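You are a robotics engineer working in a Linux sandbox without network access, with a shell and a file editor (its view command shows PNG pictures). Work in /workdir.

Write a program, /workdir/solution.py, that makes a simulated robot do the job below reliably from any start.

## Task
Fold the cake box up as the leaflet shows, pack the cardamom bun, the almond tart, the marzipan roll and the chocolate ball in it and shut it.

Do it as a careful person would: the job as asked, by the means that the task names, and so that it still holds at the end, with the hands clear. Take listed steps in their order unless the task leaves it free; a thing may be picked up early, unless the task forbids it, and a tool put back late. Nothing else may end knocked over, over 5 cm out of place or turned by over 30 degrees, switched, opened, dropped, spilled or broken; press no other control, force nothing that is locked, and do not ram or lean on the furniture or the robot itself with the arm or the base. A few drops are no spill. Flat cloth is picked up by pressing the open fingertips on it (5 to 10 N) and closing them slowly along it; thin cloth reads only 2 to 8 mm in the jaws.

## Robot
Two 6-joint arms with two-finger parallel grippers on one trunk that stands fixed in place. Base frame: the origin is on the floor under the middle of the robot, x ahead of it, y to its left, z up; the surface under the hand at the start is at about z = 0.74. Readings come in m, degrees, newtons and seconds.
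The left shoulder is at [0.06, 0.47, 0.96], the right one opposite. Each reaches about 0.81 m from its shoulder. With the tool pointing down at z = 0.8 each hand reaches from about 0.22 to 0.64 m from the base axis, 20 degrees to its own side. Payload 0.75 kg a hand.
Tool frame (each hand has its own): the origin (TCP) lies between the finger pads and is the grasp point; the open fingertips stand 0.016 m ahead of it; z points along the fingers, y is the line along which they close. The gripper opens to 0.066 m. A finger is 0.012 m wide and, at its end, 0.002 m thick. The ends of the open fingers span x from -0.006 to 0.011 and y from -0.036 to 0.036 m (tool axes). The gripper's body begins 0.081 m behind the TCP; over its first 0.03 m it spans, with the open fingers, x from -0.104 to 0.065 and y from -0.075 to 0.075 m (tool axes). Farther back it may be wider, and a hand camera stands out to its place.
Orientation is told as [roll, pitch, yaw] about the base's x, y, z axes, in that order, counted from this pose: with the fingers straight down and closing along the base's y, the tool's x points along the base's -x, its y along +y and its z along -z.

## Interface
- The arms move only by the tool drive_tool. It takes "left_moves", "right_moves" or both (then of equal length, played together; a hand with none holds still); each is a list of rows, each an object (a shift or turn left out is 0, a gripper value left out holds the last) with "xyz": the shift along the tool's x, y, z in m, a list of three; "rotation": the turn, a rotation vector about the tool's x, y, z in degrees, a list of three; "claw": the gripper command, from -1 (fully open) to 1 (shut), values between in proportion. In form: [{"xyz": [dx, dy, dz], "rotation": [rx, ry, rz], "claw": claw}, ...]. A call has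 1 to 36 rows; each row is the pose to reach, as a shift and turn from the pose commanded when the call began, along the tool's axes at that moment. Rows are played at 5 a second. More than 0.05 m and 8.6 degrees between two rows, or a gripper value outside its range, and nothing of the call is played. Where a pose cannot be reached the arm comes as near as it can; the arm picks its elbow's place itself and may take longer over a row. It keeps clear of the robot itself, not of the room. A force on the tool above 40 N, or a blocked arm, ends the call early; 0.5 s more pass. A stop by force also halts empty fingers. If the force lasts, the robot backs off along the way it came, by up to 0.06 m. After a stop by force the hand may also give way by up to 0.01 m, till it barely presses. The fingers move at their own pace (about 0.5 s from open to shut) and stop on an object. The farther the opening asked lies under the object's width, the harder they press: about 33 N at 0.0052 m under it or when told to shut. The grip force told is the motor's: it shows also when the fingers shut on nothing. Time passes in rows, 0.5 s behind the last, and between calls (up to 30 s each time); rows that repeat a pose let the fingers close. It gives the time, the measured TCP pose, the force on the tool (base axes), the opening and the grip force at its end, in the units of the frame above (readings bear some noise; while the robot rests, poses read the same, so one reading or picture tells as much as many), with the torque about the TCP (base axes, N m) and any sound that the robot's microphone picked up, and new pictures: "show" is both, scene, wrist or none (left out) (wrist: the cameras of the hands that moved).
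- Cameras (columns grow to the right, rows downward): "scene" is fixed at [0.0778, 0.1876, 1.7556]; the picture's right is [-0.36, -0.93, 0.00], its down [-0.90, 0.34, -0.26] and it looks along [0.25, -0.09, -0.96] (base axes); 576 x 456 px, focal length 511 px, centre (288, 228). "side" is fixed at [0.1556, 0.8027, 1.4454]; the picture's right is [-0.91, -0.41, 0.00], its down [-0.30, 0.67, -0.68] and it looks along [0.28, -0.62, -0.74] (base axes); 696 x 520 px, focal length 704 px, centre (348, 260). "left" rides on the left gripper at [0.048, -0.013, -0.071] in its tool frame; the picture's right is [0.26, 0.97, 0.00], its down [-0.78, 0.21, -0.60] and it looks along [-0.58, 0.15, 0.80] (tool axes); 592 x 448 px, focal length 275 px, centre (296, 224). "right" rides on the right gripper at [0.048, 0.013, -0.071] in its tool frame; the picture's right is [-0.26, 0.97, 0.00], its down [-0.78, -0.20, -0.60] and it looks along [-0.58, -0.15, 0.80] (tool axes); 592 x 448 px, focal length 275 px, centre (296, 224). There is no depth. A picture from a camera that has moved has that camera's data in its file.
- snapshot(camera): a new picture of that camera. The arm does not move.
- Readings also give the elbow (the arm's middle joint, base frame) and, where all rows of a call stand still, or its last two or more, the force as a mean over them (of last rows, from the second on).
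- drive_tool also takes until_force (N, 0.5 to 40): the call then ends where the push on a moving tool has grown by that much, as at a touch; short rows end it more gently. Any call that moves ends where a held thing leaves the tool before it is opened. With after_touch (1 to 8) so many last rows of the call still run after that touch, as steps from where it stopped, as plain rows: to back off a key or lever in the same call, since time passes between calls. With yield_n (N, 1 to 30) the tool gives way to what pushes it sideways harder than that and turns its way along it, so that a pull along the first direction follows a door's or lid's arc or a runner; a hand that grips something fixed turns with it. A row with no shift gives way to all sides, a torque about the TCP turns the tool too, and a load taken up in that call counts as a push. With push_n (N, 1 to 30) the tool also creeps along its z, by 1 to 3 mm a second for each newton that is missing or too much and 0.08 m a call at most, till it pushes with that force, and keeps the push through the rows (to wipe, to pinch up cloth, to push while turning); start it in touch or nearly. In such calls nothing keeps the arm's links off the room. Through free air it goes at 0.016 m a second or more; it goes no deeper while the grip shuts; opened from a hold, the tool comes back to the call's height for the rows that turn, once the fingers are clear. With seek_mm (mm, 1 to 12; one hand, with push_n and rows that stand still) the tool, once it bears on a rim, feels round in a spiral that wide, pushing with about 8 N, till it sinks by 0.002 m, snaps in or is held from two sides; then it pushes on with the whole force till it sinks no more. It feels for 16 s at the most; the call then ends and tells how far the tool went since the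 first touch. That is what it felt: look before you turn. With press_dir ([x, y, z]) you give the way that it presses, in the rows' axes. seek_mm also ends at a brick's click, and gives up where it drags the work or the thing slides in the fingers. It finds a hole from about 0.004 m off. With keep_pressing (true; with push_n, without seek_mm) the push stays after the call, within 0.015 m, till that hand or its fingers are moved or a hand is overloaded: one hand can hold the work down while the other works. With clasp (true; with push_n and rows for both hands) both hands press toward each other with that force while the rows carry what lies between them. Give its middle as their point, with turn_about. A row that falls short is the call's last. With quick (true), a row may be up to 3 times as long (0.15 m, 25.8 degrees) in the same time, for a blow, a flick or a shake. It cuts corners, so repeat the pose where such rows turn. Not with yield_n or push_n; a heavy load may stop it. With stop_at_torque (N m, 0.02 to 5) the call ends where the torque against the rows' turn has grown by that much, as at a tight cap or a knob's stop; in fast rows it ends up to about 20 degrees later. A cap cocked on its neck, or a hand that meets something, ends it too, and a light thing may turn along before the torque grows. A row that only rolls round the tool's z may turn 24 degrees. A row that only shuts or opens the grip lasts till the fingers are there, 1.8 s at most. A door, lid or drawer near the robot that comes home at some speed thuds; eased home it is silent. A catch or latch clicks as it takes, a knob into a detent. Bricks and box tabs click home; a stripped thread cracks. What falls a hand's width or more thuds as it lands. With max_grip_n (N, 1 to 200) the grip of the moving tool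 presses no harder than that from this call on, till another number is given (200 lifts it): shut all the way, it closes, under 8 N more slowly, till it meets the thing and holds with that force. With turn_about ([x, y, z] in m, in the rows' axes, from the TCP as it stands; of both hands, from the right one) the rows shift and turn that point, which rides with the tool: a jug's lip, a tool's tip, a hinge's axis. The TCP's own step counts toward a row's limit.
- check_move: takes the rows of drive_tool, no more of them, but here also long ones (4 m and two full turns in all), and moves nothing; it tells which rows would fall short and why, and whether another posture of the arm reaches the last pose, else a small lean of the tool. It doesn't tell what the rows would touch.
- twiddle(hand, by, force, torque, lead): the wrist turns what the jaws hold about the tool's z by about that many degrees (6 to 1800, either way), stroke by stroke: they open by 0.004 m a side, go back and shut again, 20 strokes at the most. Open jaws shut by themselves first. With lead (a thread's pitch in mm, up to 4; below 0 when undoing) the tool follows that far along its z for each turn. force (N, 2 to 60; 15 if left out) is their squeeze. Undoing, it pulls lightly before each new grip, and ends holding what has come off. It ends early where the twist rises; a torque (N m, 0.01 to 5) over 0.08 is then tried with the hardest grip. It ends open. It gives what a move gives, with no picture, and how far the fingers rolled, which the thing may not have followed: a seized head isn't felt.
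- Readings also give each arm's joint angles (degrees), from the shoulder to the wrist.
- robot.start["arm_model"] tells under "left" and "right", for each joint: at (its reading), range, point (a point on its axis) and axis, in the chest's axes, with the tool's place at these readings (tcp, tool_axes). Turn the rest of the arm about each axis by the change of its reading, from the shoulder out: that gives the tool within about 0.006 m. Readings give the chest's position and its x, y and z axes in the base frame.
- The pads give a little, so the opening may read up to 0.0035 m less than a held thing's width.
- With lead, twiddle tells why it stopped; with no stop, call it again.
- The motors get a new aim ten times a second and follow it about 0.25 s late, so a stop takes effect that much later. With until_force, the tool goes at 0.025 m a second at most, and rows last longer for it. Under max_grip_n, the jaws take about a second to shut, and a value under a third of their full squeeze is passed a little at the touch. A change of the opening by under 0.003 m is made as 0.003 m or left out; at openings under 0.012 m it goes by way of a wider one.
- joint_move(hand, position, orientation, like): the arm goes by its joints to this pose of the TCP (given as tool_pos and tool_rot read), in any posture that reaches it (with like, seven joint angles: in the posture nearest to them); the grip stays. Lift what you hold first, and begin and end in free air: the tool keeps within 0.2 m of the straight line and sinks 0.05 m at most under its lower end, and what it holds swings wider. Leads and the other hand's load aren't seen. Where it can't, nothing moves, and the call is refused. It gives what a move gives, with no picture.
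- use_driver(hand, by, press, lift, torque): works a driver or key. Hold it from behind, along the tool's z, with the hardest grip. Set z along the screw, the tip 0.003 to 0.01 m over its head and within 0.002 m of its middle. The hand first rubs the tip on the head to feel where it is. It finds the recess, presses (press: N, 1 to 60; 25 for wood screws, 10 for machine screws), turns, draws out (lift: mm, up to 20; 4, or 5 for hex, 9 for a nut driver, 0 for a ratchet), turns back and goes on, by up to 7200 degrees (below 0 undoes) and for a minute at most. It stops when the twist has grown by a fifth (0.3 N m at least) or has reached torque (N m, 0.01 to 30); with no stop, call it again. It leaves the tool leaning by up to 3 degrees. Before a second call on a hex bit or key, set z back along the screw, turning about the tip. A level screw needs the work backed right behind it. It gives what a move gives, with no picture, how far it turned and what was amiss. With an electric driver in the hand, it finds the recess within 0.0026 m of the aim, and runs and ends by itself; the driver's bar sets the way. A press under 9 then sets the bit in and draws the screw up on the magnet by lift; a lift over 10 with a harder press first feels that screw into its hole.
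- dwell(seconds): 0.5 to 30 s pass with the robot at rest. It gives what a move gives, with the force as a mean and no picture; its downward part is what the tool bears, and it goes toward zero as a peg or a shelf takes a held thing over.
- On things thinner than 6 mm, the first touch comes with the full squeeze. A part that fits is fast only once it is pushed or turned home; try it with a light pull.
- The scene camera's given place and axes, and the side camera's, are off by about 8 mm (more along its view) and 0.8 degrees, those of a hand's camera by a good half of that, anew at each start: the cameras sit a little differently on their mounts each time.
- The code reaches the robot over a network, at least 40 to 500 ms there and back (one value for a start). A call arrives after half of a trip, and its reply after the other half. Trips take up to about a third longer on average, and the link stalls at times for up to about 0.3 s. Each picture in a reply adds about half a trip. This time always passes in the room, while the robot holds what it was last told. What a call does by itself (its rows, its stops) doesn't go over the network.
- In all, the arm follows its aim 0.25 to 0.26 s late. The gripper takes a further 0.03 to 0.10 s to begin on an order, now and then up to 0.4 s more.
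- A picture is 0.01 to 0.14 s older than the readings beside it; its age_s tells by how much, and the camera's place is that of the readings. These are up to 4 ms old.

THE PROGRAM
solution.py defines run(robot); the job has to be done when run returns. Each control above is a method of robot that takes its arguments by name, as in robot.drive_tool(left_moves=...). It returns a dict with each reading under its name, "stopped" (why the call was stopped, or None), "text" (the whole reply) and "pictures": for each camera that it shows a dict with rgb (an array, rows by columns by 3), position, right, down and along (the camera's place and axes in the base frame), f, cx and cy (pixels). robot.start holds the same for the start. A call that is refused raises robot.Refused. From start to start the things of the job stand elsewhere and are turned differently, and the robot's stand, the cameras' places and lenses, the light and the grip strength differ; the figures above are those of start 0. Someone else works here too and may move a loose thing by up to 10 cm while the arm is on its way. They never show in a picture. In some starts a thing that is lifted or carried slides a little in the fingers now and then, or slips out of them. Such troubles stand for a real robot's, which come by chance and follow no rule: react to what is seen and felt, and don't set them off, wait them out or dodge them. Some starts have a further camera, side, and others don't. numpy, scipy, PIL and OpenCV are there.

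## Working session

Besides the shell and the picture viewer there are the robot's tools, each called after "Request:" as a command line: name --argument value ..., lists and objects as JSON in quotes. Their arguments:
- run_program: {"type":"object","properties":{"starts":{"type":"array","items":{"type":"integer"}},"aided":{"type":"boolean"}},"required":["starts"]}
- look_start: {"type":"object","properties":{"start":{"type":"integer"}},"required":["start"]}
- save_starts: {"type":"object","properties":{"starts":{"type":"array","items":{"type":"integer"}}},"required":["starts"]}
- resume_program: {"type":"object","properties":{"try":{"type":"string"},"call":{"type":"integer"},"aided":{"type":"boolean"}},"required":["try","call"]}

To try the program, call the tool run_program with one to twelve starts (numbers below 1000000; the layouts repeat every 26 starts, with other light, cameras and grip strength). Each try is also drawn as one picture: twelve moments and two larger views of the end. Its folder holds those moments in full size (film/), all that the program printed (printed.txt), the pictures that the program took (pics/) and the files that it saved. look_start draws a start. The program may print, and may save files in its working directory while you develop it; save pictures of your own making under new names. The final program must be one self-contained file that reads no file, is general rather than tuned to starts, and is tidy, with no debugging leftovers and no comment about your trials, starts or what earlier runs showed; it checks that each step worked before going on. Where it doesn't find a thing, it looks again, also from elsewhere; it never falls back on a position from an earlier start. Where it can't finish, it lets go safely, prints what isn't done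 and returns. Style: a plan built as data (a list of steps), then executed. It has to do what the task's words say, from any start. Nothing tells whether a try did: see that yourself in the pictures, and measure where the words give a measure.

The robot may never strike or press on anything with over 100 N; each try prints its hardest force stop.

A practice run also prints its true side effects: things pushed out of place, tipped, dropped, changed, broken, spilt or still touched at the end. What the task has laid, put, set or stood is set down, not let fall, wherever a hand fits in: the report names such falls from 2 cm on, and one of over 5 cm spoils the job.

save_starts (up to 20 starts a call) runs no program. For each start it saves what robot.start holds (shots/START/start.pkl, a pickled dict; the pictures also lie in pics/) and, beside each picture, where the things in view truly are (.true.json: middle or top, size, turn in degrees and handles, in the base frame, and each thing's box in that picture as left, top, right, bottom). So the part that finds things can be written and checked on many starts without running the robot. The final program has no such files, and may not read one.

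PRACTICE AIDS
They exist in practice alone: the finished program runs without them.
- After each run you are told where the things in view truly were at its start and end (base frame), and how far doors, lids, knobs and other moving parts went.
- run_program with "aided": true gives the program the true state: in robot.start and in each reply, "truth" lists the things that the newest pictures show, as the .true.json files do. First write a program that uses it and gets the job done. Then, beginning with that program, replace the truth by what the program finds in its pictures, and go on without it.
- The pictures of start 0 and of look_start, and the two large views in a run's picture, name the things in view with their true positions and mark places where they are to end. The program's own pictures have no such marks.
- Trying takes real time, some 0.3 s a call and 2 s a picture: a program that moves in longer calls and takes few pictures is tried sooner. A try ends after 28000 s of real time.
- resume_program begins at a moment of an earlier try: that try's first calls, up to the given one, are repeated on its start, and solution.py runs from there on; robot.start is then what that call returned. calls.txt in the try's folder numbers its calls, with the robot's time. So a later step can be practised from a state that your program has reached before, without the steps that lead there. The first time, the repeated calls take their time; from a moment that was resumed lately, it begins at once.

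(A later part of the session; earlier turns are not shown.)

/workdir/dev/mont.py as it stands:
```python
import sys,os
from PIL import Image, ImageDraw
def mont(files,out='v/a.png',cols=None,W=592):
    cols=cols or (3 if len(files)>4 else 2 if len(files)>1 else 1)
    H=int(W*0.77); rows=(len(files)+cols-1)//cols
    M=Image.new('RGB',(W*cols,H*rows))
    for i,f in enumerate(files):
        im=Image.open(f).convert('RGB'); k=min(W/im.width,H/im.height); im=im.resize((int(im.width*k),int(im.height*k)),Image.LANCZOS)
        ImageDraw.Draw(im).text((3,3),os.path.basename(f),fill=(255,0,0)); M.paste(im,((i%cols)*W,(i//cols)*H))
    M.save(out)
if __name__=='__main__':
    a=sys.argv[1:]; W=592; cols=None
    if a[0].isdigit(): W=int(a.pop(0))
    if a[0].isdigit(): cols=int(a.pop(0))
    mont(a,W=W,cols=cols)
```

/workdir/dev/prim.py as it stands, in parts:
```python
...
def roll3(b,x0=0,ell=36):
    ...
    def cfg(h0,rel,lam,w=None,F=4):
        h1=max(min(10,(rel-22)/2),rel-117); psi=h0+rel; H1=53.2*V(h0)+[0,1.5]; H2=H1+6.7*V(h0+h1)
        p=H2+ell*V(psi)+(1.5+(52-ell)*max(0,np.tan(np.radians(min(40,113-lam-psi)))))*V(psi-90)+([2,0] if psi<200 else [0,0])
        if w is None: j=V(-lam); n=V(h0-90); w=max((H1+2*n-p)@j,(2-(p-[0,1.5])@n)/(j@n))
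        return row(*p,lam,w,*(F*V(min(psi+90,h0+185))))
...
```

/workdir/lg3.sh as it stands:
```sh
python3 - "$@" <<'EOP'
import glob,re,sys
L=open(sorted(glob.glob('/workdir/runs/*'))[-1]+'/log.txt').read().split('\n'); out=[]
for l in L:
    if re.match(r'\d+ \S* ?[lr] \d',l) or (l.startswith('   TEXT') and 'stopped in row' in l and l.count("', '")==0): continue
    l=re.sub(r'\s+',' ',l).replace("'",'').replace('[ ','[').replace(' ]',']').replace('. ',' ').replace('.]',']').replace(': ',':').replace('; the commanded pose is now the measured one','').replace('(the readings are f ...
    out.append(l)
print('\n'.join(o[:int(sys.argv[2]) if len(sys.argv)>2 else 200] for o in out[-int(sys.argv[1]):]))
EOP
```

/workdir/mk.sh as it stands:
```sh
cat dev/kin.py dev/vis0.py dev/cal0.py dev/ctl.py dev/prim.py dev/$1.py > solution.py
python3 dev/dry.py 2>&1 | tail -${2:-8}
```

```bash
cd /workdir && sed -i 's/(52-ell)\*max(0,np.tan(np.radians(min(40,113-lam-psi))))/(52-ell)*np.tan(np.radians(np.clip(113-lam-psi,0,40)))/' dev/prim.py && cat dev/e35.py && ./mk.sh e35 3; cat dev/kin.py dev/vis0.py dev/cal0.py; cat dev/dry.py
```

```text
def run(robot):
    b=load(robot,'049_start19/834')
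    roll3(b)
dry ok 10 s
import numpy as np, cv2, pickle, os, time, sys
from scipy.spatial.transform import Rotation as Rot
np.set_printoptions(precision=4, suppress=True, linewidth=200)
R0 = np.diag([-1., 1., -1.])
def rpy2R(a): return Rot.from_euler('xyz', a, degrees=True).as_matrix() @ R0
def rv(v): return cv2.Rodrigues(np.radians(np.array(v,float)))[0]
def rvec(R): return Rot.from_matrix(R).as_rotvec(degrees=True)
def unit(v): v=np.array(v,float); return v/np.linalg.norm(v)
def axes(z, y):
    z=unit(z); y=np.array(y,float); y=unit(y-z*(y@z)); return np.column_stack([np.cross(y,z),y,z])
def Rx(a): c,s=np.cos(a),np.sin(a); return np.array([[1,0,0],[0,c,-s],[0,s,c]])
def Ry(a): c,s=np.cos(a),np.sin(a); return np.array([[c,0,s],[0,1,0],[-s,0,c]])
def Rz(a): c,s=np.cos(a),np.sin(a); return np.array([[c,-s,0],[s,c,0],[0,0,1]])
RT=np.array([[0,0,1],[0,1,0],[-1,0,0.]])
SH={'left':np.array([0.06,0.47,0.96]),'right':np.array([0.06,-0.47,0.96])}
SG={'left':np.array([-1,1,1,-1,1,-1.]),'right':np.ones(6)}
LU=np.hypot(0.3,0.05955); AU=np.arctan2(0.05955,0.3); LF=0.3; LT=0.1998
QLO=np.radians([-175,-104,2,-175,-105,-175]); QHI=np.radians([175,70,178,175,126,175])
def qread(h,r): return np.radians(np.array(r[h+'_joint angles'])[[0,1,3,4,5,6]])*SG[h]
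def fk(h,q,jac=False):
    A=Rz(q[0]); e=SH[h]+A@Ry(q[1])@[0.05955,0,0.3]; F=A@Ry(q[1]+q[2]-np.pi/2); w=e+F[:,0]*LF
    G=F@Rx(q[3]); H=G@Ry(q[4]); R=H@Rx(q[5])@RT; p=w+R[:,2]*LT
    if not jac: return p,R
    ax=[np.array([0,0,1.]),A[:,1],A[:,1],F[:,0],G[:,1],H[:,0]]; pt=[SH[h],SH[h],e,w,w,w]
    return np.array([np.r_[np.cross(a,p-o),a] for a,o in zip(ax,pt)]).T
def ik(h,p,R,near):
    w=p-R[:,2]*LT-SH[h]; a=np.arctan2(w[1],w[0]); r=np.hypot(w[0],w[1]); d=np.linalg.norm(w)
    if d>LU+LF-1e-4: return None
    b=np.arctan2(r,w[2])-np.arccos((LU**2+d*d-LF**2)/(2*LU*d)); el=np.pi-np.arccos((LU**2+LF**2-d*d)/(2*LU*LF))
    q2=b-AU; q3=el+AU
    M=(Rz(a)@Ry(q2+q3-np.pi/2)).T@R@RT.T
    best=None
    for sg in (1,-1):
        q5=sg*np.arccos(np.clip(M[0,0],-1,1)); q4=np.arctan2(sg*M[1,0],-sg*M[2,0]); q6=np.arctan2(sg*M[0,1],sg*M[0,2])
        q=np.array([a,q2,q3,q4,q5,q6])
        if best is None or np.abs(q-near).sum()<np.abs(best-near).sum(): best=q
    return best
from scipy.optimize import least_squares
from scipy.ndimage import map_coordinates
TOP=0.0025
HALF=[(0,-188),(32.5,-188),(35,-191),(67.3,-191),(69.8,-188),(86.2,-188),(89.2,-131),(93.3,-131),(93.3,-82),(91.8,-76),(91.8,-74.3),(94.9,-74.3),(94.9,-133.5),(132.9,-133.5),(143,-113.2),(143,-74.3),(144.9,-74.3),(144.9,74.3),(143,74.3),(143,113.2),(132.9,133.5),(94.9,133.5),(94.9,74.3),(91.8,74.3),(91.8,131),(87.5,131),(87.5,136),(96.3,138),(105,143.5),(114,153),(122,165),(132.4,185.5),(132.4,249.1),(88,266.6),(88,274),(82.5,274),(70.8,318.3),(0,318.3)]
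SLOT=[(32.3,-72.3),(32.3,-68),(68.8,-68),(68.8,-72.3)]
def segments(half=HALF,slot=SLOT):
    H=np.array(half,float); S=np.array(slot,float); out=[]
    for m in (1,-1):
        for a,b in list(zip(H[:-1],H[1:]))+list(zip(S,np.roll(S,-1,0))):
            a=a*[m,1]; b=b*[m,1]; out.append((a,b) if m>0 else (b,a))
    return np.array(out)
def samples(seg,step=4):
    I=[];T=[]
    for i,(a,b) in enumerate(seg):
        L=np.linalg.norm(b-a)
        if L<6: continue
        n=max(1,int((L-3)/step))
        for k in range(n): I.append(i); T.append((1.5+(L-3)*(k+.5)/n)/L)
    return np.array(I),np.array(T)
def pts(seg,I,T):
    a,b=seg[I,0],seg[I,1]; P=a+(b-a)*T[:,None]; d=b-a; d/=np.linalg.norm(d,axis=1)[:,None]; N=np.c_[d[:,1],-d[:,0]]
    return np.c_[P/1000,np.full(len(P),TOP)],np.c_[N,np.zeros(len(P))]
def camof(p): return np.array(p['position']),np.column_stack([unit(p['right']),unit(p['down']),unit(p['along'])])
def project(p,o,R,P):
    d=(P-o)@R; z=np.maximum(d[...,2],1e-3); return np.stack([p['cx']-.5+p['f']*d[...,0]/z,p['cy']-.5+p['f']*d[...,1]/z],-1)
def look(im,uv): return map_coordinates(im,[uv[...,1],uv[...,0]],order=1,mode='constant',cval=np.nan)
def prep(p):
    im=cv2.GaussianBlur(p['rgb'].astype('f4'),(0,0),0.7); V=im.max(2); ratio=(im[...,2]+2)/(im[...,0]+2)
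    dark=(V<95)&(ratio>0.62)|(V<45)
    dark=cv2.morphologyEx(dark.astype('u1'),cv2.MORPH_OPEN,np.ones((7,7),'u1')); dark=cv2.dilate(dark,np.ones((7,7),'u1'))>0
    card=(ratio>0.68)&(V>105); wood=(ratio<0.62)&~dark
    p['blue']=np.where(dark,np.nan,im[...,2]); p['cls']=np.where(dark,0,card*1.-wood*1.).astype('f4'); p['ratio']=ratio
def find(p,o,R,P,N,rng):
    uv=project(p,o,R,P); t=project(p,o,R,P+np.c_[-N[:,1],N[:,0],N[:,2]]*1e-3)-uv; n=np.c_[t[:,1],-t[:,0]]; n/=np.linalg.norm(n,axis=1)[:,None]+1e-9
    n*=np.sign(((project(p,o,R,P+N*1e-3)-uv)*n).sum(1))[:,None]
    s=np.arange(-rng-2,rng+2.01,.5); pr=look(p['blue'],uv[:,None]+n[:,None]*s[None,:,None])
    g=(pr[:,:-4]-pr[:,4:])/(pr[:,:-4]+20); g=np.nan_to_num(g,nan=0); s=s[2:-2]
    g2=g*np.exp(-.5*(s/(rng*1.2))**2); k=np.clip(g2.argmax(1),1,len(s)-2); i=np.arange(len(k))
    d=np.nan_to_num(pr[:,1:-3]-pr[:,3:-1]); 
    kk=np.clip(k[:,None]+np.arange(-3,4),0,len(s)-1); w=np.maximum(d[i[:,None],kk],0)**2; off=(w*s[kk]).sum(1)/(w.sum(1)+1e-9)
    ins=look(p['cls'],uv+n*(off-2.5)[:,None])
    ok=(g[i,k]>0.25)&(ins>0.3)&(np.abs(off)<rng)&(((P-o)@R)[:,2]>0.03)
    return uv+n*off[:,None],n,ok
def moved(o,R,x,piv):
    D=cv2.Rodrigues(np.array(x[3:]))[0]; return piv+D@(o-piv)+x[:3],D@R
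def fitcam(p,P,N,piv,sig=(0.006,0.07),rng=np.random.default_rng(0)):
    o0,R0_=camof(p); sg=np.repeat(sig,3); x=np.zeros(6)
    Pi=P[::3]-N[::3]*.005; Po=P[::3]+N[::3]*.005
    for blur,sc in ((4,1),(3,.4),(2,.15)):
        c=cv2.GaussianBlur(p['cls'],(0,0),blur)
        X=np.vstack([x,x+rng.normal(size=(400,6))*sg*sc]); S=[]
        for y in X:
            o,R=moved(o0,R0_,y,piv); S.append(np.nansum(np.maximum(look(c,project(p,o,R,Pi))-look(c,project(p,o,R,Po)),-.3))-.5*((y/sg)**2).sum())
        x=X[np.argmax(S)]
    for r in (10,6,3,2):
        uv,n,ok=find(p,*moved(o0,R0_,x,piv),P,N,r)
        f=lambda y: np.r_[((project(p,*moved(o0,R0_,y,piv),P[ok])-uv[ok])*n[ok]).sum(1),y/sg]
        res=least_squares(f,x,loss='soft_l1',f_scale=.5,x_scale=sg); x=res.x
    cov=np.linalg.inv(res.jac.T@res.jac)
    return x,uv,n,ok,np.median(np.abs(res.fun[:-6])) if ok.any() else 9,np.sqrt(np.diag(cov))
def frame_of(T):
    Y=[];C=[]
    K={'right side':(91.4,0),'left side':(-91.4,0),'front wall':(0,-76.5),'back wall':(0,76.6),'wall top':(0,-129.7),'inner wall':(0,-136.4),'right front ear':(118.7,-73.2),'left front ear':(-118.7,-73.2),'right back ear':(118.7,73.2),'left back ear':(-118.7,73.2)}
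    A=[(0,0)];Bv=[T['cake box']['centre'][:2]]
    for k,v in K.items():
        if 'cake box '+k in T and 'ear' not in k and k not in('wall top','inner wall') or 'cake box '+k in T and all(abs(t.get('now',0))<1 for t in T.values()): A.append(v); Bv.append(T['cake box '+k]['pivot'][:2])
    A=np.array(A)@[1,1j]/1000; Bv=np.array(Bv)@[1,1j]; r=((Bv-Bv.mean())*np.conj(A-A.mean())).sum(); r/=abs(r); c=Bv.mean()-r*A.mean()
    return np.array([c.real,c.imag,0.74]),Rz(np.angle(r))
MO={'left':np.array([48.15,-12.66,-70.75])/1000,'right':np.array([48.15,12.66,-70.75])/1000}
MR={h:Rot.from_matrix(np.array([[0.256*s,0.9667,0],[-0.7755,0.2054*s,-0.597],[-0.5771,0.1528*s,0.8023]]).T).as_matrix() for h,s in (('left',1),('right',-1))}
TIP=np.array([0.0032,0,0.016])
def fmodel(w):
    P=[];Q=[]
    for sg in (1,-1):
        for a,d,n in (((8.14,2.12,16),(7.35,14.7,-35),14),((8.14,0,16),(-9.8,0,0),5),((-1.66,0,16),(-12.25,3.5,-35),14)):
            for u in np.linspace(.12 if n>5 else .2,1 if n>5 else .8,n): P.append((np.array(a)+np.array(d)*u+[0,w*500,0])*[1,sg,1]); Q.append(np.array(d)*[1,sg,1])
    return np.array(P)/1000,np.array(Q)/1000
def mount(h,x): return MO[h]+x[:3],cv2.Rodrigues(np.array(x[3:6]))[0]@MR[h]
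def ffind(p,o,R,P,Q,w,rng):
    V=cv2.GaussianBlur(p['rgb'].astype('f4').mean(2),(0,0),.6)
    uv=project(p,o,R,P); t=project(p,o,R,P+Q*.01)-uv; n=np.c_[t[:,1],-t[:,0]]; n/=np.linalg.norm(n,axis=1)[:,None]
    c=project(p,o,R,np.c_[0*P[:,0]+.002,np.sign(P[:,1])*(w/2+.003),0*P[:,0]+.002]); n*=np.sign(((uv-c)*n).sum(1))[:,None]
    s=np.arange(-rng-1,rng+1.01,.5); pr=np.nan_to_num(look(V,uv[:,None]+n[:,None]*s[None,:,None])); d=pr[:,2:]-pr[:,:-2]; s=s[1:-1]
    k=(d*(pr[:,:-2]<130)).argmax(1); i=np.arange(len(k)); kk=np.clip(k[:,None]+np.arange(-3,4),0,len(s)-1); ww=np.maximum(d[i[:,None],kk],0)**2; off=(ww*s[kk]).sum(1)/(ww.sum(1)+1e-9)
    return uv+n*off[:,None],n,d[i,k]>15
def fitmount(h,S):
    x=np.zeros(6); sg=np.array([.004,.003,.006,.007,.007,.007]); P,Q=fmodel(0.066)
    for r in (24,10,4,2):
        M=[ffind(p,*mount(h,x),P,Q,0.066,r) for p in S]
        x=least_squares(lambda y: np.concatenate([y/sg*.5]+[((project(p,*mount(h,y),P[ok])-uv[ok])*n[ok]).sum(1) for p,(uv,n,ok) in zip(S,M)]),x,loss='soft_l1',f_scale=.5,x_scale=sg).x
    return x
def grav(q):
    A=Rz(q[0]); e=A@Ry(q[1])@[0.05955,0,0.3]; F=A@Ry(q[1]+q[2]-np.pi/2); w=e+F[:,0]*LF; G=F@Rx(q[3]); H=G@Ry(q[4])
    m=0.96*0.1*H[:,0]; m3=m+0.96*(w-e)+0.135*F[:,0]; m2=m3+(1.69+.55)*e
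    return -9.81*np.array([0]+[v[1]*a[0]-v[0]*a[1] for v,a in ((m2,A[:,1]),(m3,A[:,1]),(m,F[:,0]),(m,G[:,1]))]+[0])
def dqof(x,q): return x[6:12]+x[12:18]*grav(q)
def camera(p,x):
    h=p['cam']; q=p['q'][h]; tp,tR=fk(h,q+dqof(x,q)); o,R=mount(h,x); return tp+tR@o,tR@R
def calibrate(h,S,c,B):
    seg=segments(); P,N=pts(seg,*samples(seg)); P=P@B.T+c; N=N@B.T
    xm=fitmount(h,S); sg=np.r_[[.0005]*3,[.003]*3,.02,.02,.02,.03,.04,.06,1e-6,.001,.001,.006,.006,1e-6]; x0=np.r_[xm,np.zeros(12)]; E=[]
    for p in S:
        prep(p); o,R=camera(p,x0); p2=dict(p,position=o,right=R[:,0],down=R[:,1],along=R[:,2]); tp,tR=fk(h,p['q'][h]); piv=tp+tR@TIP
        y,_,_,_,_,sd=fitcam(p2,P,N,piv,(0.005,0.045)); E.append(moved(o,R,y,piv)+(sd,))
    def f0(y):
        r=[(y-x0)/sg]
        for p,(o1,R1,sd) in zip(S,E):
            o,R=camera(p,y); r.append(np.r_[(o-o1)/(sd[:3].max()+.003),np.radians(rvec(R@R1.T))/(sd[3:].max()+.006)])
        return np.concatenate(r)
    x=least_squares(f0,x0,loss='soft_l1',x_scale=sg).x
    for r in (8,4,3):
        M=[find(p,*camera(p,x),P,N,r) for p in S]
        res=least_squares(lambda y: np.concatenate([(y-x0)/sg]+[((project(p,*camera(p,y),P[ok])-uv[ok])*n[ok]).sum(1)*.3 for p,(uv,n,ok) in zip(S,M)]),x,loss='soft_l1',f_scale=.3,x_scale=sg,max_nfev=12); x=res.x
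    log('CAL',h,np.round(x[:3]*1e3,1),np.round((x-x0)[:3]*1e3,1),np.round(np.degrees(x[3:]),2),np.mean(np.abs(res.fun[18:]))/.3,[m[2].sum() for m in M])
    return x
"dry run of solution.py on a perfect arm: python3 dev/dry.py  (catches reach errors and typos)"
import os,sys,tempfile,numpy as np
src=open('/workdir/solution.py').read(); os.chdir(tempfile.mkdtemp()); G={}; exec(compile(src,'solution.py','exec'),G)
class Fake:
    t=0
    def rd(s,**k):
        b=s.b; r={'time_s':round(s.t,1),'text':'','stopped':None,'pictures':{c:{'rgb':np.zeros((4,4,3),'u1')} for c in ('scene','side','left','right')}}
        for h,a in b.arm.items():
            p,R=G['fk'](h,a.q); q=np.degrees(a.q*G['SG'][h])
            r.update({h+'_tool_pos':p,h+'_tool_rot':G['Rot'].from_matrix(R@G['R0'].T).as_euler('xyz',degrees=True),h+'_joint angles':[q[0],q[1],0,*q[2:]],h+'_ft_force':[0,0,0],h+'_width':s.w.get(h,.066),h+'_finger_force':0})
        return r
    w={}
    def drive_tool(s,**k):
        for h in ('left','right'):
            for row in k.get(h+'_moves',[]):
                if 'claw' in row: s.w[h]=(1-row['claw'])*.033
        s.t+=.2*len(k.get('left_moves') or k.get('right_moves'))+.9; return s.rd()
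    def check_move(s,**k): return {'text':''}
    def snapshot(s,**k): return s.rd()
    def dwell(s,seconds): s.t+=seconds; return s.rd()
F=Fake(); ld=G['load']
def load(r,f):
    F.b=ld(r,f); F.b.frame=lambda:(F.b.c,F.b.B); return F.b
G['load']=load; lg=G['log']
def log(*a):
    t=' '.join(map(str,a))
    if 'reach' in t or 'WARN' in t: print(t[:200])
G['log']=log
st=G['Arm'].step; seen=set()
def step(s,p,R,F_=None,off=0):
    r=st(s,p,R,F_,off); q=np.degrees(s.q); k=(s.h,tuple(np.round(p*30)))
    m=[n for n,c in (('q2',q[1]>67),('q5',abs(q[4])<10),('q4',abs(q[3])>165),('q6',abs(q[5])>168),('q3',q[2]<22)) if c]
    if m and k not in seen: seen.add(k); print('near limit',m,s.h,np.round(p,3),np.round(q))
    return r
G['Arm'].step=step
def wrap(n):
    o=G[n]
    def g(b,f,*a,**k):
        o(b,f,*a,**k); t=b.truth.setdefault('cake box '+f.name,{'now':0}); t['now']+=24; return True
    G[n]=g
for n in ('first','again'):
    if n in G: wrap(n)
if 'ear' in G:
    oe=G['ear']
    def ge(b,sx,sy,*a,**k):
        oe(b,sx,sy,*a,**k); t=b.truth.setdefault('cake box '+('right' if sx>0 else 'left')+(' back' if sy>0 else ' front')+' ear',{'now':0}); t['now']+=36
    G['ear']=ge
G['run'](F); print('dry ok',round(F.t),'s')
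```

Request:
resume_program --try "049_start19" --call 834 --aided true

```text
start 19: the program ran to its end; ended at 1170 s after 20 calls; force stops 9, the hardest at 47 N; side effects: cake box is still touched; cake box inner is still touched; picture: runs/053_start19/film.png
truly, at the start (base frame, m): cake box middle [0.314, 0.13, 0.741], turned -5.0 degrees; cardamom bun middle [0.374, -0.297, 0.757], turned 47.0 degrees; cake box inside top [0.314, 0.132, 0.743], turned -5.0 degrees; almond tart middle [0.364, -0.173, 0.757], turned 131.0 degrees; marzipan roll middle [0.304, -0.236, 0.756], turned 142.0 degrees; chocolate ball middle [0.433, -0.238, 0.759], turned 47.0 degrees; cake box front wall middle [0.305, 0.027, 0.741], turned to -0.0 degrees (shut 90.0, open 0.0); cake box wall top middle [0.303, -0.002, 0.741], turned to -0.0 degrees (shut 90.0, open 0.0); cake box right front ear middle [0.423, 0.018, 0.741], turned to -0.0 degrees (shut 90.0, open 0.0); cake box right side middle [0.432, 0.12, 0.741], turned to -0.0 degrees (shut 90.0, open 0.0); cake box inner wall middle [0.3, -0.032, 0.741], turned to -0.0 degrees (shut 90.0, open 0.0); cake box left front ear middle [0.188, 0.038, 0.741], turned to -0.0 degrees (shut 90.0, open 0.0); cake box back wall middle [0.323, 0.233, 0.741], turned to -0.0 degrees (shut 90.0, open 0.0); cake box left side middle [0.196, 0.14, 0.741], turned to -0.0 degrees (shut 90.0, open 0.0); cake box right back ear middle [0.44, 0.223, 0.741], turned to 0.0 degrees (shut 90.0, open 0.0); cake tray middle [0.367, -0.235, 0.745], turned 47.0 degrees
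truly, at the end (base frame, m): cake box middle [0.336, 0.109, 0.741], turned -8.0 degrees; cardamom bun middle [0.374, -0.297, 0.757], turned 47.0 degrees; cake box inside top [0.336, 0.111, 0.743], turned -8.0 degrees; almond tart middle [0.364, -0.173, 0.757], turned 131.0 degrees; marzipan roll middle [0.304, -0.236, 0.756], turned 142.0 degrees; chocolate ball middle [0.433, -0.238, 0.759], turned 47.0 degrees; cake box wall top middle [0.327, 0.04, 0.797], turned to 32.7 degrees (shut 90.0, open 0.0); cake box inner wall middle [0.33, 0.068, 0.801], turned to 49.3 degrees (shut 90.0, open 0.0); cake box front wall middle [0.326, 0.036, 0.768], turned to 95.1 degrees (shut 90.0, open 0.0); cake box back wall middle [0.351, 0.212, 0.742], turned to 0.1 degrees (shut 90.0, open 0.0); cake box right back ear middle [0.416, 0.179, 0.773], turned to 76.2 degrees (shut 90.0, open 0.0); cake box left back ear middle [0.279, 0.198, 0.774], turned to 77.7 degrees (shut 90.0, open 0.0); cake box right front ear middle [0.4, 0.042, 0.773], turned to 121.1 degrees (shut 90.0, open 0.0); cake box left front ear middle [0.256, 0.062, 0.773], turned to 120.6 degrees (shut 90.0, open 0.0); cake box right side middle [0.432, 0.096, 0.768], turned to 78.2 degrees (shut 90.0, open 0.0); cake box left side middle [0.24, 0.123, 0.768], turned to 77.5 degrees (shut 90.0, open 0.0)
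truly, parts that move: cake box front wall turns from 90 (shut) to 0 (open) degrees: -0 at the start, -0.3 to 95.4 on the way, 95.1 at the end; cake box wall top turns from 90 (shut) to 0 (open) degrees: -0 at the start, -1.9 to 35.4 on the way, 32.7 at the end; cake box right front ear turns from 90 (shut) to 0 (open) degrees: -0 at the start, -16.1 to 122.1 on the way, 121.1 at the end; cake box right side turns from 90 (shut) to 0 (open) degrees: -0 at the start, -0 to 142 on the way, 78.2 at the end; cake box inner wall turns from 90 (shut) to 0 (open) degrees: -0 at the start, -0 to 75.5 on the way, 49.3 at the end; cake box left front ear turns from 90 (shut) to 0 (open) degrees: -0 at the start, -21.4 to 142.6 on the way, 120.6 at the end; cake box back wall turns from 90 (shut) to 0 (open) degrees: -0 at the start, -3 to 0.6 on the way, 0.1 at the end; cake box left side turns from 90 (shut) to 0 (open) degrees: -0 at the start, -0 to 144 on the way, 77.5 at the end
```

```bash
cd /workdir && ./lg3.sh 42 170
```

```text
--- 840 h25 22 11 44 | 81 86 64 78 | [-1 -144 65] 0.0/22 [3 3 -8] box [336 108] -8 
--- 842 h62 58 12 50 | 71 81 77 82 | [-4 -101 81] 24.9/0 [-5 -14 4] box [336 109] -8 
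--- 844 r92 75 11 71 | 71 80 84 86 | [-4 -74 67] 38.5/0 [-7 -15 14] box [336 109] -8 
--- 846 r120 85 9 70 | 72 80 97 88 | [-3 -64 66] 36.2/1 [-9 -15 21] box [336 109] -8 
--- 848 r150 90 9 72 | 73 80 105 91 | [-3 -60 65] 28.1/4 [-8 -15 26] box [336 109] -8 
--- 850 r165 91 10 75 | 75 80 108 93 | [-3 -59 63] 21.7/4 [-9 -18 28] box [336 109] -8 
--- 852 squeeze 95 35 46 | 78 78 119 122 | [-3 -62 61] 0.0/14 [-2 3 33] box [336 109] -8 
STOP stopped in row 3 (right hand):the force on the tool passed 
--- 854 drag 95 33 49 | 78 78 122 121 | [-4 -62 61] 0.0/0 [4 13 6] box [336 109] -8 
```

```bash
cd /workdir && ls runs/053_start19 runs/053_start19/pics runs/053_start19/film | tr '\n' ' ' && python3 dev/mont.py 500 3 $(ls runs/053_start19/pics/*right.png | tail -8)
```

```text
runs/053_start19: 840.ck 842.ck 844.ck 846.ck 848.ck 850.ck 852.ck 854.ck calls.txt film film.png log.txt pics printed.txt solution.py  runs/053_start19/film: 00_0s.png 01_48s.png 02_86s.png 03_139s.png 04_196s.png 05_274s.png 06_391s.png 07_550s.png 08_723s.png 09_905s.png 10_1057s.png 11_1170s.png  runs/053_start19/pics: 892_scene.json 892_scene.png 898_right.json 898_right.png 900_right.json 900_right.png 902_right.json 902_right.png 904_right.json 904_right.png 906_right.json 906_right.png 908_right.json 908_right.png 910_right.json 910_right.png 912_right.json 912_right.png 
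```

View /workdir/v/a.png

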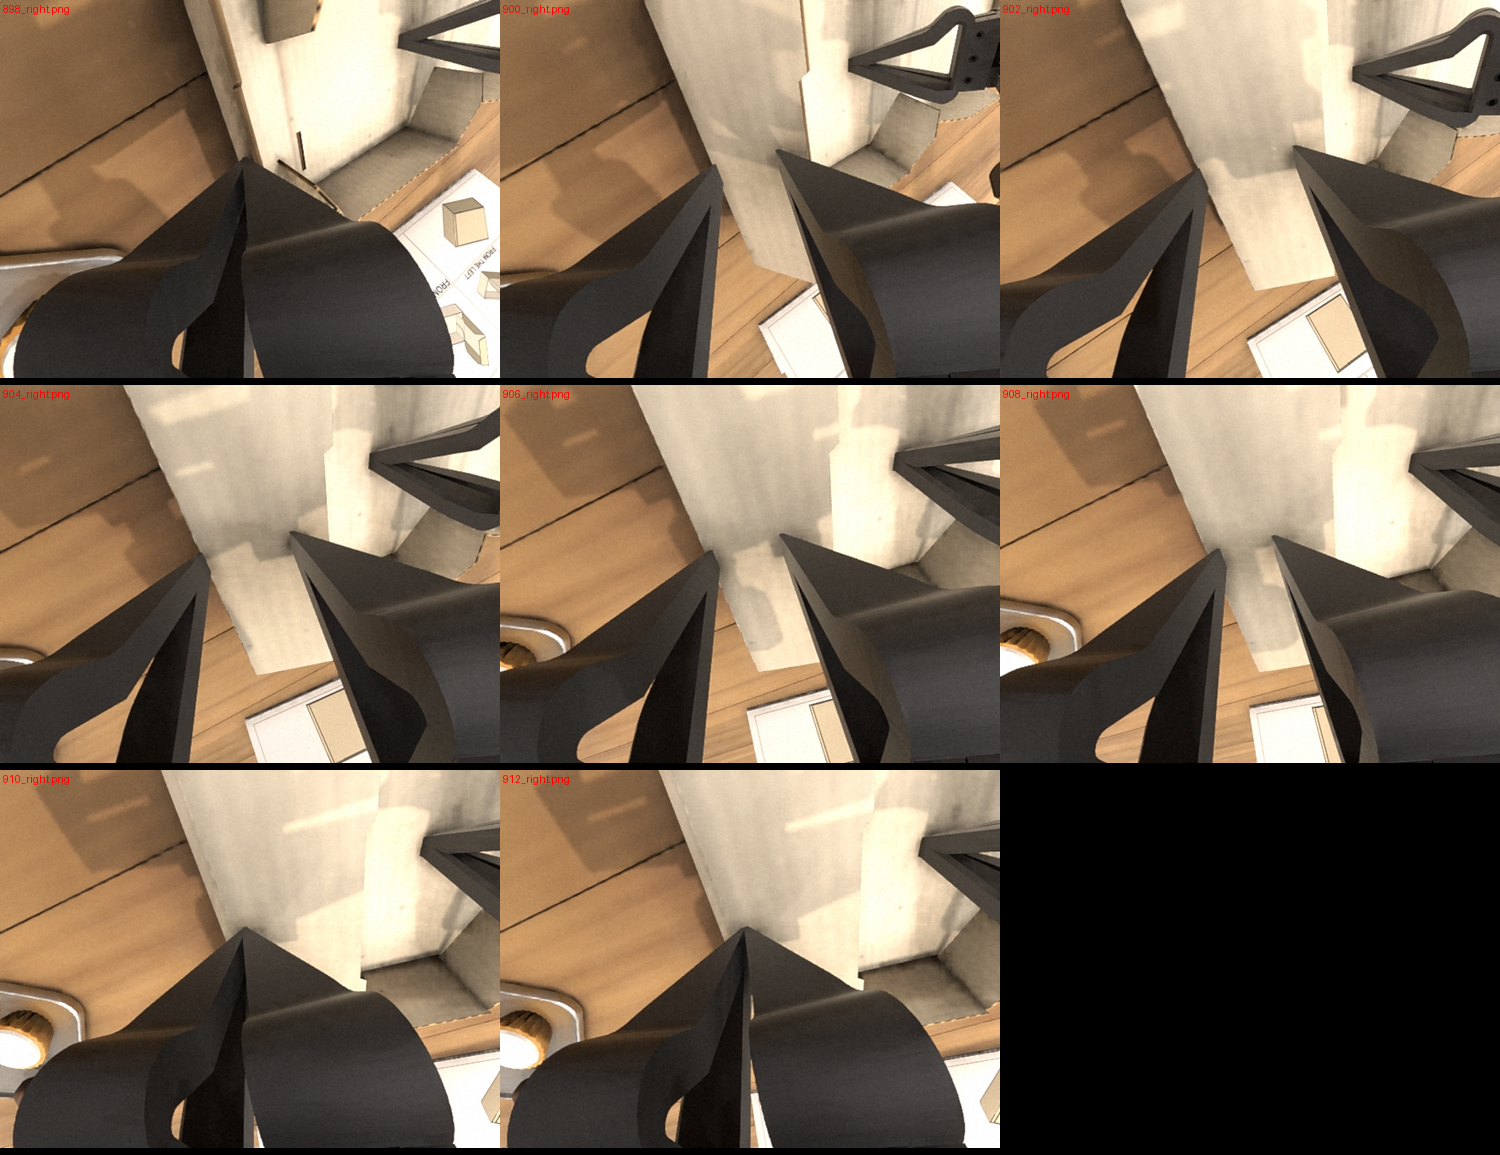

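View /workdir/runs/053_start19/film.png

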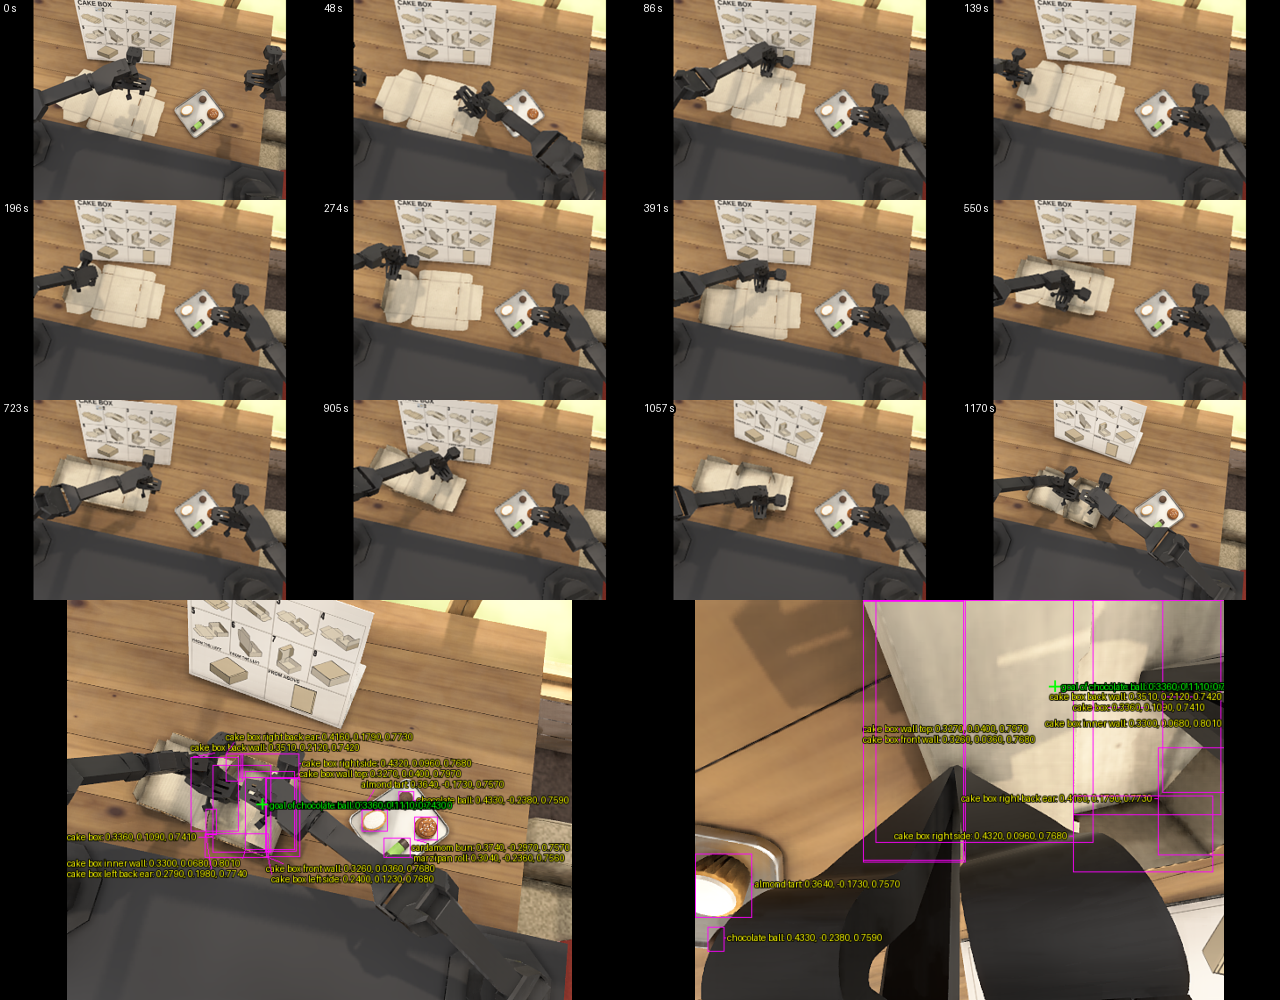

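```bash
cd /workdir
nproc; python3 -c "import mujoco" 2>&1 | tail -1; for e in 17 19 22 23 24 25 26 30 33 34; do echo "# e$e"; cat dev/e$e.py; done; grep -h -- "--- inner wall" runs/0{35,36,37,38,39,40,41,49,50}*/log.txt | cut -c1-260
```

```text
2
# e17
def run(robot):
    b=load(robot,'024_start19/held'); b.refit('scene')
    slide(b,'right',(0.39,0.133),9); b.save('held')
    for G,y,ly,lx in ((5,20,10,4),(8,20,10,4),(3,20,10,4),(5,-20,0,4),(5,50,0,4)):
        log('---',G,y,ly,lx)
        f=Flap(b,'left side',-91.4,y,180,53.5,0); R=b.B@rv([0,-lx,0])@lean(-90,ly,0); o=f.sg*.033; z0=4.9*cs(ly)[1]
        P=lambda d,z,fd=0,fz=0:(f.at(d,z+z0),R,None,f.F(fd,fz),o)
        try:
            b.jgo(left=(f.at(24,60),R,.066))
            b.go(left=[P(58,10)],free=True,hold=1)
            b.go(left=[P(58,0),P(58,0,0,-5)],vel=.005,hold=1,tag='down')
            b.go(left=[P(56,0,-G/2,-4),P(53.5,0,-G,-3),P(53.5,0,-G,-1),P(53.5,1,-G,0)],vel=.005,hold=1,tag='push')
            b.go(left=[P(53.5*cs(a)[0],53.5*cs(a)[1],-G,1) for a in (3,6,9,12)],vel=.005,hold=1,show='wrist',tag='rise'); b.angles()
            b.go(left=[P(53,3,-G/2),P(60,4),P(60,40)]); b.refit('scene')
        except ValueError as e: log(e)
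    p,R=b.arm['left'].des; b.go(left=[(p+[0,0,.08],R)]); unpress(b,'right'); b.jgo(right=(np.array([.3,-.3,.95]),R0))
    for N,G,pull,d in ((14,8,2,-12),(14,8,0,-12),(14,14,2,-6),(14,25,2,-6),(14,25,0,-6),(8,25,2,-6),(8,14,2,-6),(14,5,3,-12)):
        log('---',N,G,pull,d); f=RW(b)
        try:
            seat(b,f,N,d,-4)
            w=f.L-d; stroke(b,f,[(d,-4,66,0),(d,-4,w,0)],N,0,hold=6,max_grip_n=G,tag='touch'); w1=b.arm['left'].w*1000
            d1=d+w-w1
            stroke(b,f,[(d1,t,w1,None) for t in (-1,2,5,8,11)],N,pull,hold=1,show='wrist',tag='lean'); b.angles()
            stroke(b,f,[(d1,t,w1,None) for t in (4,-2)],N*.5,0)
            stroke(b,f,[(d1,-2,w1,66)],0,0,hold=2); p,R=b.arm['left'].des; b.go(left=[(p+[0,0,.05],R)]); b.refit('scene')
        except ValueError as e: log(e)
# e19
def run(robot):
    b=load(robot,'021_start19/dragged'); b.refit('scene')
    f=Flap(b,'right side',91.4,-20,0,53.5,0); N=14; L=f.L
    b.jgo(right=(b.W(125,-150,25),b.B@lean(90,46,180),.066))
    def see(): b.snap('left','right'); b.angles()
    seat(b,f,N,(L-66)/2,-4); see()
    stroke(b,f,[(-3,-4,L+3,L+3)],N,0,hold=2,tag='c1',max_grip_n=200); see()
    stroke(b,f,[(-1,-4,L+1,L-2)],N,0,hold=2,tag='c2'); see()
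    for a in (-2,0,2,5,9): stroke(b,f,[(-1,a,L+1,None)],N,0,hold=1,tag=f'lean{a}'); see()
# e22
def level(b,f,N,d,w,drop):
    want=-np.degrees(drop/(f.L-d)); a0=want; seat(b,f,N,d,a0,w/1000)
    for i in range(4):
        e=want-tilt(b,f)
        if abs(e)<.3: break
        a0+=np.clip(e*1.2,-1.5,1.5); stroke(b,f,[(d,a0,w,None)],N,0,hold=1)
    return a0
def run(robot):
    b=load(robot,'021_start19/dragged'); b.refit('scene'); A=b.arm['left']
    for F,N,G,d,drop,tops in ((RS,14,13,-4,2.4,[11]),(RS,14,13,-4,2.4,[11]),(RS,14,16,-4,2.4,[11]),(RS,10,11,-4,2.4,[11]),(RS,14,13,-4,3,[11]),(RS,14,13,-4,1.8,[11]),
        (RS,14,13,-4,2.4,[11,22,33,44,52]),(LF_,14,13,-4,2.4,[11,22,33,44,52]),(RW,14,13,-4,2.4,[11,22,33,44,52])):
        f=F(b); L=f.L; w=min(66,L-d+6); w1=L-d
        if F==RS: f.H[1]=20
        a0=level(b,f,N,d,w,drop); t0=tilt(b,f); lg=log; globals()['log']=lambda *a:None
        stroke(b,f,[(d,a0,w,0),(d,a0,(w+w1)/2,0),(d,a0,w1,0),(d/2+1,a0,w1+d/2-1,0),(2,a0,L-2,0)],N,0,hold=8,max_grip_n=G); w=A.w*1000; o=[f'{w:.1f}/{A.gf}',f't{t0:.1f}>{tilt(b,f):.1f}']
        for top in tops:
            stroke(b,f,[(2,a,w,None) for a in ramp(a0,top,3)],N,0,hold=1,show='wrist'); o+=[f'| {A.w*1000:.1f}/{A.gf}',b.ang(f.name)]; a0=top
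            if A.w<.02: break
        w=min(66,max(A.w*1000,20)+8); stroke(b,f,[(2,a,w,w) for a in [a0,*ramp(a0,2,int(a0/8)+1)]],0,0,hold=1,max_grip_n=30); p,R=A.des; b.go(left=[(p+[0,0,.06],R)],show='wrist'); b.refit('scene')
        globals()['log']=lg; log('---',F.__name__,N,G,d,drop,*o,np.round(b.c[:2]*1000),b.ang(f.name))
# e23
def level(b,f,N,d,w,drop):
    want=-np.degrees(drop/(f.L-d)); a0=want; seat(b,f,N,d,a0,w/1000)
    for i in range(4):
        e=want-tilt(b,f)
        if abs(e)<.3: break
        a0+=np.clip(e*1.2,-1.5,1.5); stroke(b,f,[(d,a0,w,None)],N,0,hold=1)
    return a0
def st(b,f):
    a=b.arm[f.h]; p,R=a.tip(a.qm); pi=p-R[:,1]*f.sg*a.w/2; po=p+R[:,1]*f.sg*a.w/2
    return f'{a.w*1000:.1f}/{a.gf:.0f} z{(pi[2]-.74)*1000:.1f},{(po[2]-.74)*1000:.1f} F{a.F[2]:.0f}|'
def run(robot):
    b=load(robot,'021_start19/dragged'); b.refit('scene'); A=b.arm['left']
    slow=[[0,-1,0,1,2.5,5],[11]]
    for F,N,N2,G,d,drop,steps in [(RS,14,14,12,-4,2.4,1)]*4+[(RS,14,24,12,-4,2.4,0)]*4+[(RS,14,24,12,-4,2.4,1)]*2:
        f=F(b); L=f.L; w=min(66,L-d+6); w1=L-d
        if F==RS: f.H[1]=20
        a0=level(b,f,N,d,w,drop); t0=tilt(b,f); lg=log; globals()['log']=lambda *a:None; o=[st(b,f)]
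        stroke(b,f,[(d,a0,w,0),(d,a0,(w+w1)/2,0),(d,a0,w1,0),(d/2+1,a0,w1+d/2-1,0),(2,a0,L-2,0)],N,0,hold=8,max_grip_n=G); w=A.w*1000; o+=[st(b,f)]
        if N2!=N: stroke(b,f,[(2,a0,w,None)],N2,0,hold=1); o+=[st(b,f)]
        if steps:
            for da in (.7,1.4,2.2,3.2,5):
                stroke(b,f,[(2,a0+da,w,None)],N2,0); o+=[st(b,f)]
                if A.gf<3: break
            a0+=da
        stroke(b,f,[(2,a,w,None) for a in ramp(a0,11,3)],N2,0,hold=1,show='wrist'); o+=[st(b,f),b.ang(f.name)]; a0=11
        w=min(66,max(A.w*1000,20)+8); stroke(b,f,[(2,a,w,w) for a in [a0,*ramp(a0,2,int(a0/8)+1)]],0,0,hold=1,max_grip_n=30); p,R=A.des; b.go(left=[(p+[0,0,.06],R)]); b.refit('scene')
        globals()['log']=lg; log('---',N2,*o,np.round(b.c[:2]*1000))
# e24
def run(robot):
    b=load(robot,'021_start19/dragged'); b.refit('scene')
    for f in (RS(b),LF_(b),RW(b)):
        if 'wing' in f.name: f.H[1]=197
        crease(b,f); b.angles()
    b.save('three')
# e25
def run(robot):
    b=load(robot,'035_start19/three'); b.refit('scene')
    drag(b,(.34,.19),0); crease(b,RS(b)); b.angles()
    drag(b,(.40,.2),0)
    for f in (LS(b),LW(b),IW(b)):
        if abs(b.c[0]-.4)>.008: drag(b,(.40,.2),0)
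        crease(b,f); b.angles()
    b.save('six')
# e26
def st(b,f):
    a=b.arm[f.h]; p,R=a.tip(a.qm); pi=p-R[:,1]*f.sg*a.w/2; po=p+R[:,1]*f.sg*a.w/2; e=b.B.T@rvec(R@a.des[1].T)
    return f'{a.w*1000:.1f}/{a.gf:.0f} z{(pi[2]-.74)*1000:.1f},{(po[2]-.74)*1000:.1f} r{e[0]:.1f},{e[2]:.1f}|'
def run(robot):
    b=load(robot,'035_start19/three'); b.refit('scene'); A=b.arm['left']
    slow=[2,4,6,8,10,13]; fast=[13]
    for N0,G,d,steps,n in [(24,13,0,fast,5)]*4+[(15,12,-1,slow,1)]*3+[(15,12,-1,fast,5)]*3:
      with quiet():
        f=RS(b); L=f.L; w=min(66,L-d+7); w1=L-d; N=24
        a0=level(b,f,15,d,w,2.4); o=[]
        stroke(b,f,[(d,a0,w,0),(d,a0,(w+w1)/2,0),(d,a0,w1,0)],N0,0,hold=5,max_grip_n=G); w=A.w*1000; o+=[st(b,f)]
        if N0<N:
            if w>L-2.2: stroke(b,f,[(d,a0,w,None)],11,0,hold=2)
            a0-=.5; stroke(b,f,[(d,a0,w,None)],N,0,hold=1)
        for i in range(3):
            if tilt(b,f)<-2.5: break
            a0-=.8; stroke(b,f,[(d,a0,w,None)],N,0,hold=1)
        o+=[i,st(b,f)]; b.snap('left'); o+=[b.n]
        a=a0
        for da in steps:
            stroke(b,f,[(d,x,w,None) for x in ramp(a,-2+da,n)],N,0,show='wrist' if da==13 else 'none'); a=-2+da; o+=[st(b,f)]
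            if A.gf<2: break
        o+=[b.ang(f.name) if A.gf>=2 else 'LOST']
        w=min(66,max(A.w*1000,20)+8); stroke(b,f,[(d,x,w,w) for x in [a,*ramp(a,2,2)]],0,0,hold=1,max_grip_n=30); p,R=A.des; b.go(left=[(p+[0,0,.06],R)]); b.refit('scene')
        log('---',G,n,*o)
# e30
def run(robot):
    b=load(robot,'043_start19/760')
    with quiet(): front(b,FW(b))
    b.angles()
    with quiet(): again(b,FW(b),Dm=4)
    b.angles()
    with quiet(): carry(b,(.335,.105),-8)
    b.angles()
    anchor(b); b.refit('scene')
    roll(b)
# e33
def run(robot):
    b=load(robot,'041_start19/538')
    def home():
        if np.linalg.norm(b.c[:2]-(.41,.2))>.015: carry(b,(.41,.2),0)
    with quiet():
        for i in range(5):
            if first(b,IW(b)): break
    b.angles()
    for f in (LS(b),RS(b)):
      with quiet(): home(); again(b,f,Dm=24,wait=10,G=10)
    b.angles()
    for sx,sy in ((1,-1),(1,1),(-1,1),(-1,-1)):
      with quiet():
        home(); ear(b,sx,sy,100,28,N=24,tip=0,r=22,wait=1); ear(b,sx,sy,152,42,N=24,tip=6)
    b.angles()
    with quiet(): home(); carry(b,(.41,.15),0,sx=-1); carry(b,(.335,.105),-8)
    b.angles()
    anchor(b); b.refit('scene')
    roll2(b)
# e34
def run(robot):
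    b=load(robot,'049_start19/637')
    def home():
        if np.linalg.norm(b.c[:2]-(.41,.2))>.015: carry(b,(.41,.2),0)
    with quiet(): again(b,IW(b),wait=2)
    b.angles()
    for sx,sy in ((1,-1),(1,1),(-1,1),(-1,-1)):
      with quiet(): home(); ear(b,sx,sy)
    b.angles()
    with quiet(): carry(b,(.335,.105),-8)
    b.angles()
    anchor(b); b.refit('scene')
    roll3(b)
--- inner wall 58.0/7 z2.1 t-1 F27 | 57.1/5 z2.9 t19 F20 22.3 | 0.0/22 z3.3 t42 F13 0.4 => 0.4 [404. 198.]
--- inner wall 57.0/6 z2.3 t-1 F23 | 56.1/7 z2.7 t19 F18 21.7 | 0.0/0 z3.4 t42 F14 0.1 => 0.4 [404. 202.]
--- inner wall 58.5/6 z2.3 t-2 F23 | 57.4/6 z2.9 t19 F16 23.3 | 16.6/0 z3.9 t43 F16 2.8 => 2.8 [406. 206.]
--- inner wall 57.9/10 z2.5 t-1.8 F12 57.8 57.8 46.5 0 46.5/10 z2.6 t-1.6 F20 | 46.4/10 z4.0 t18.2 F18 21.2 | 0.0/7 z3.2 t42.3 F16 2.3 => 3.3 [409. 219.]
--- inner wall 60.0/10 z2.5 t-1.7 F11 51.2 0 48.3/11 z2.6 t-1.3 F18 | 48.1/11 z3.4 t18.0 F17 26.1 | 47.5/10 z4.6 t43.9 F25 51.9 => 22.0 [417. 230.]
--- inner wall 57.9/11 z2.7 t-1.8 F13 57.8 57.8 46.6 0 46.6/11 z2.5 t-2.0 F20 | 46.6/10 z4.2 t18.3 F18 21.2 | 0.0/22 z3.3 t42.3 F16 2.3 => 3.6 [409. 219.]
--- inner wall 60.7/11 z2.5 t-1.9 F12 48.8 0 48.1/12 z2.5 t-1.6 F18 | 48.1/11 z3.4 t18.1 F18 26.8 | 47.5/11 z4.4 t44.1 F25 52.8 => 21.9 [417. 231.]
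```

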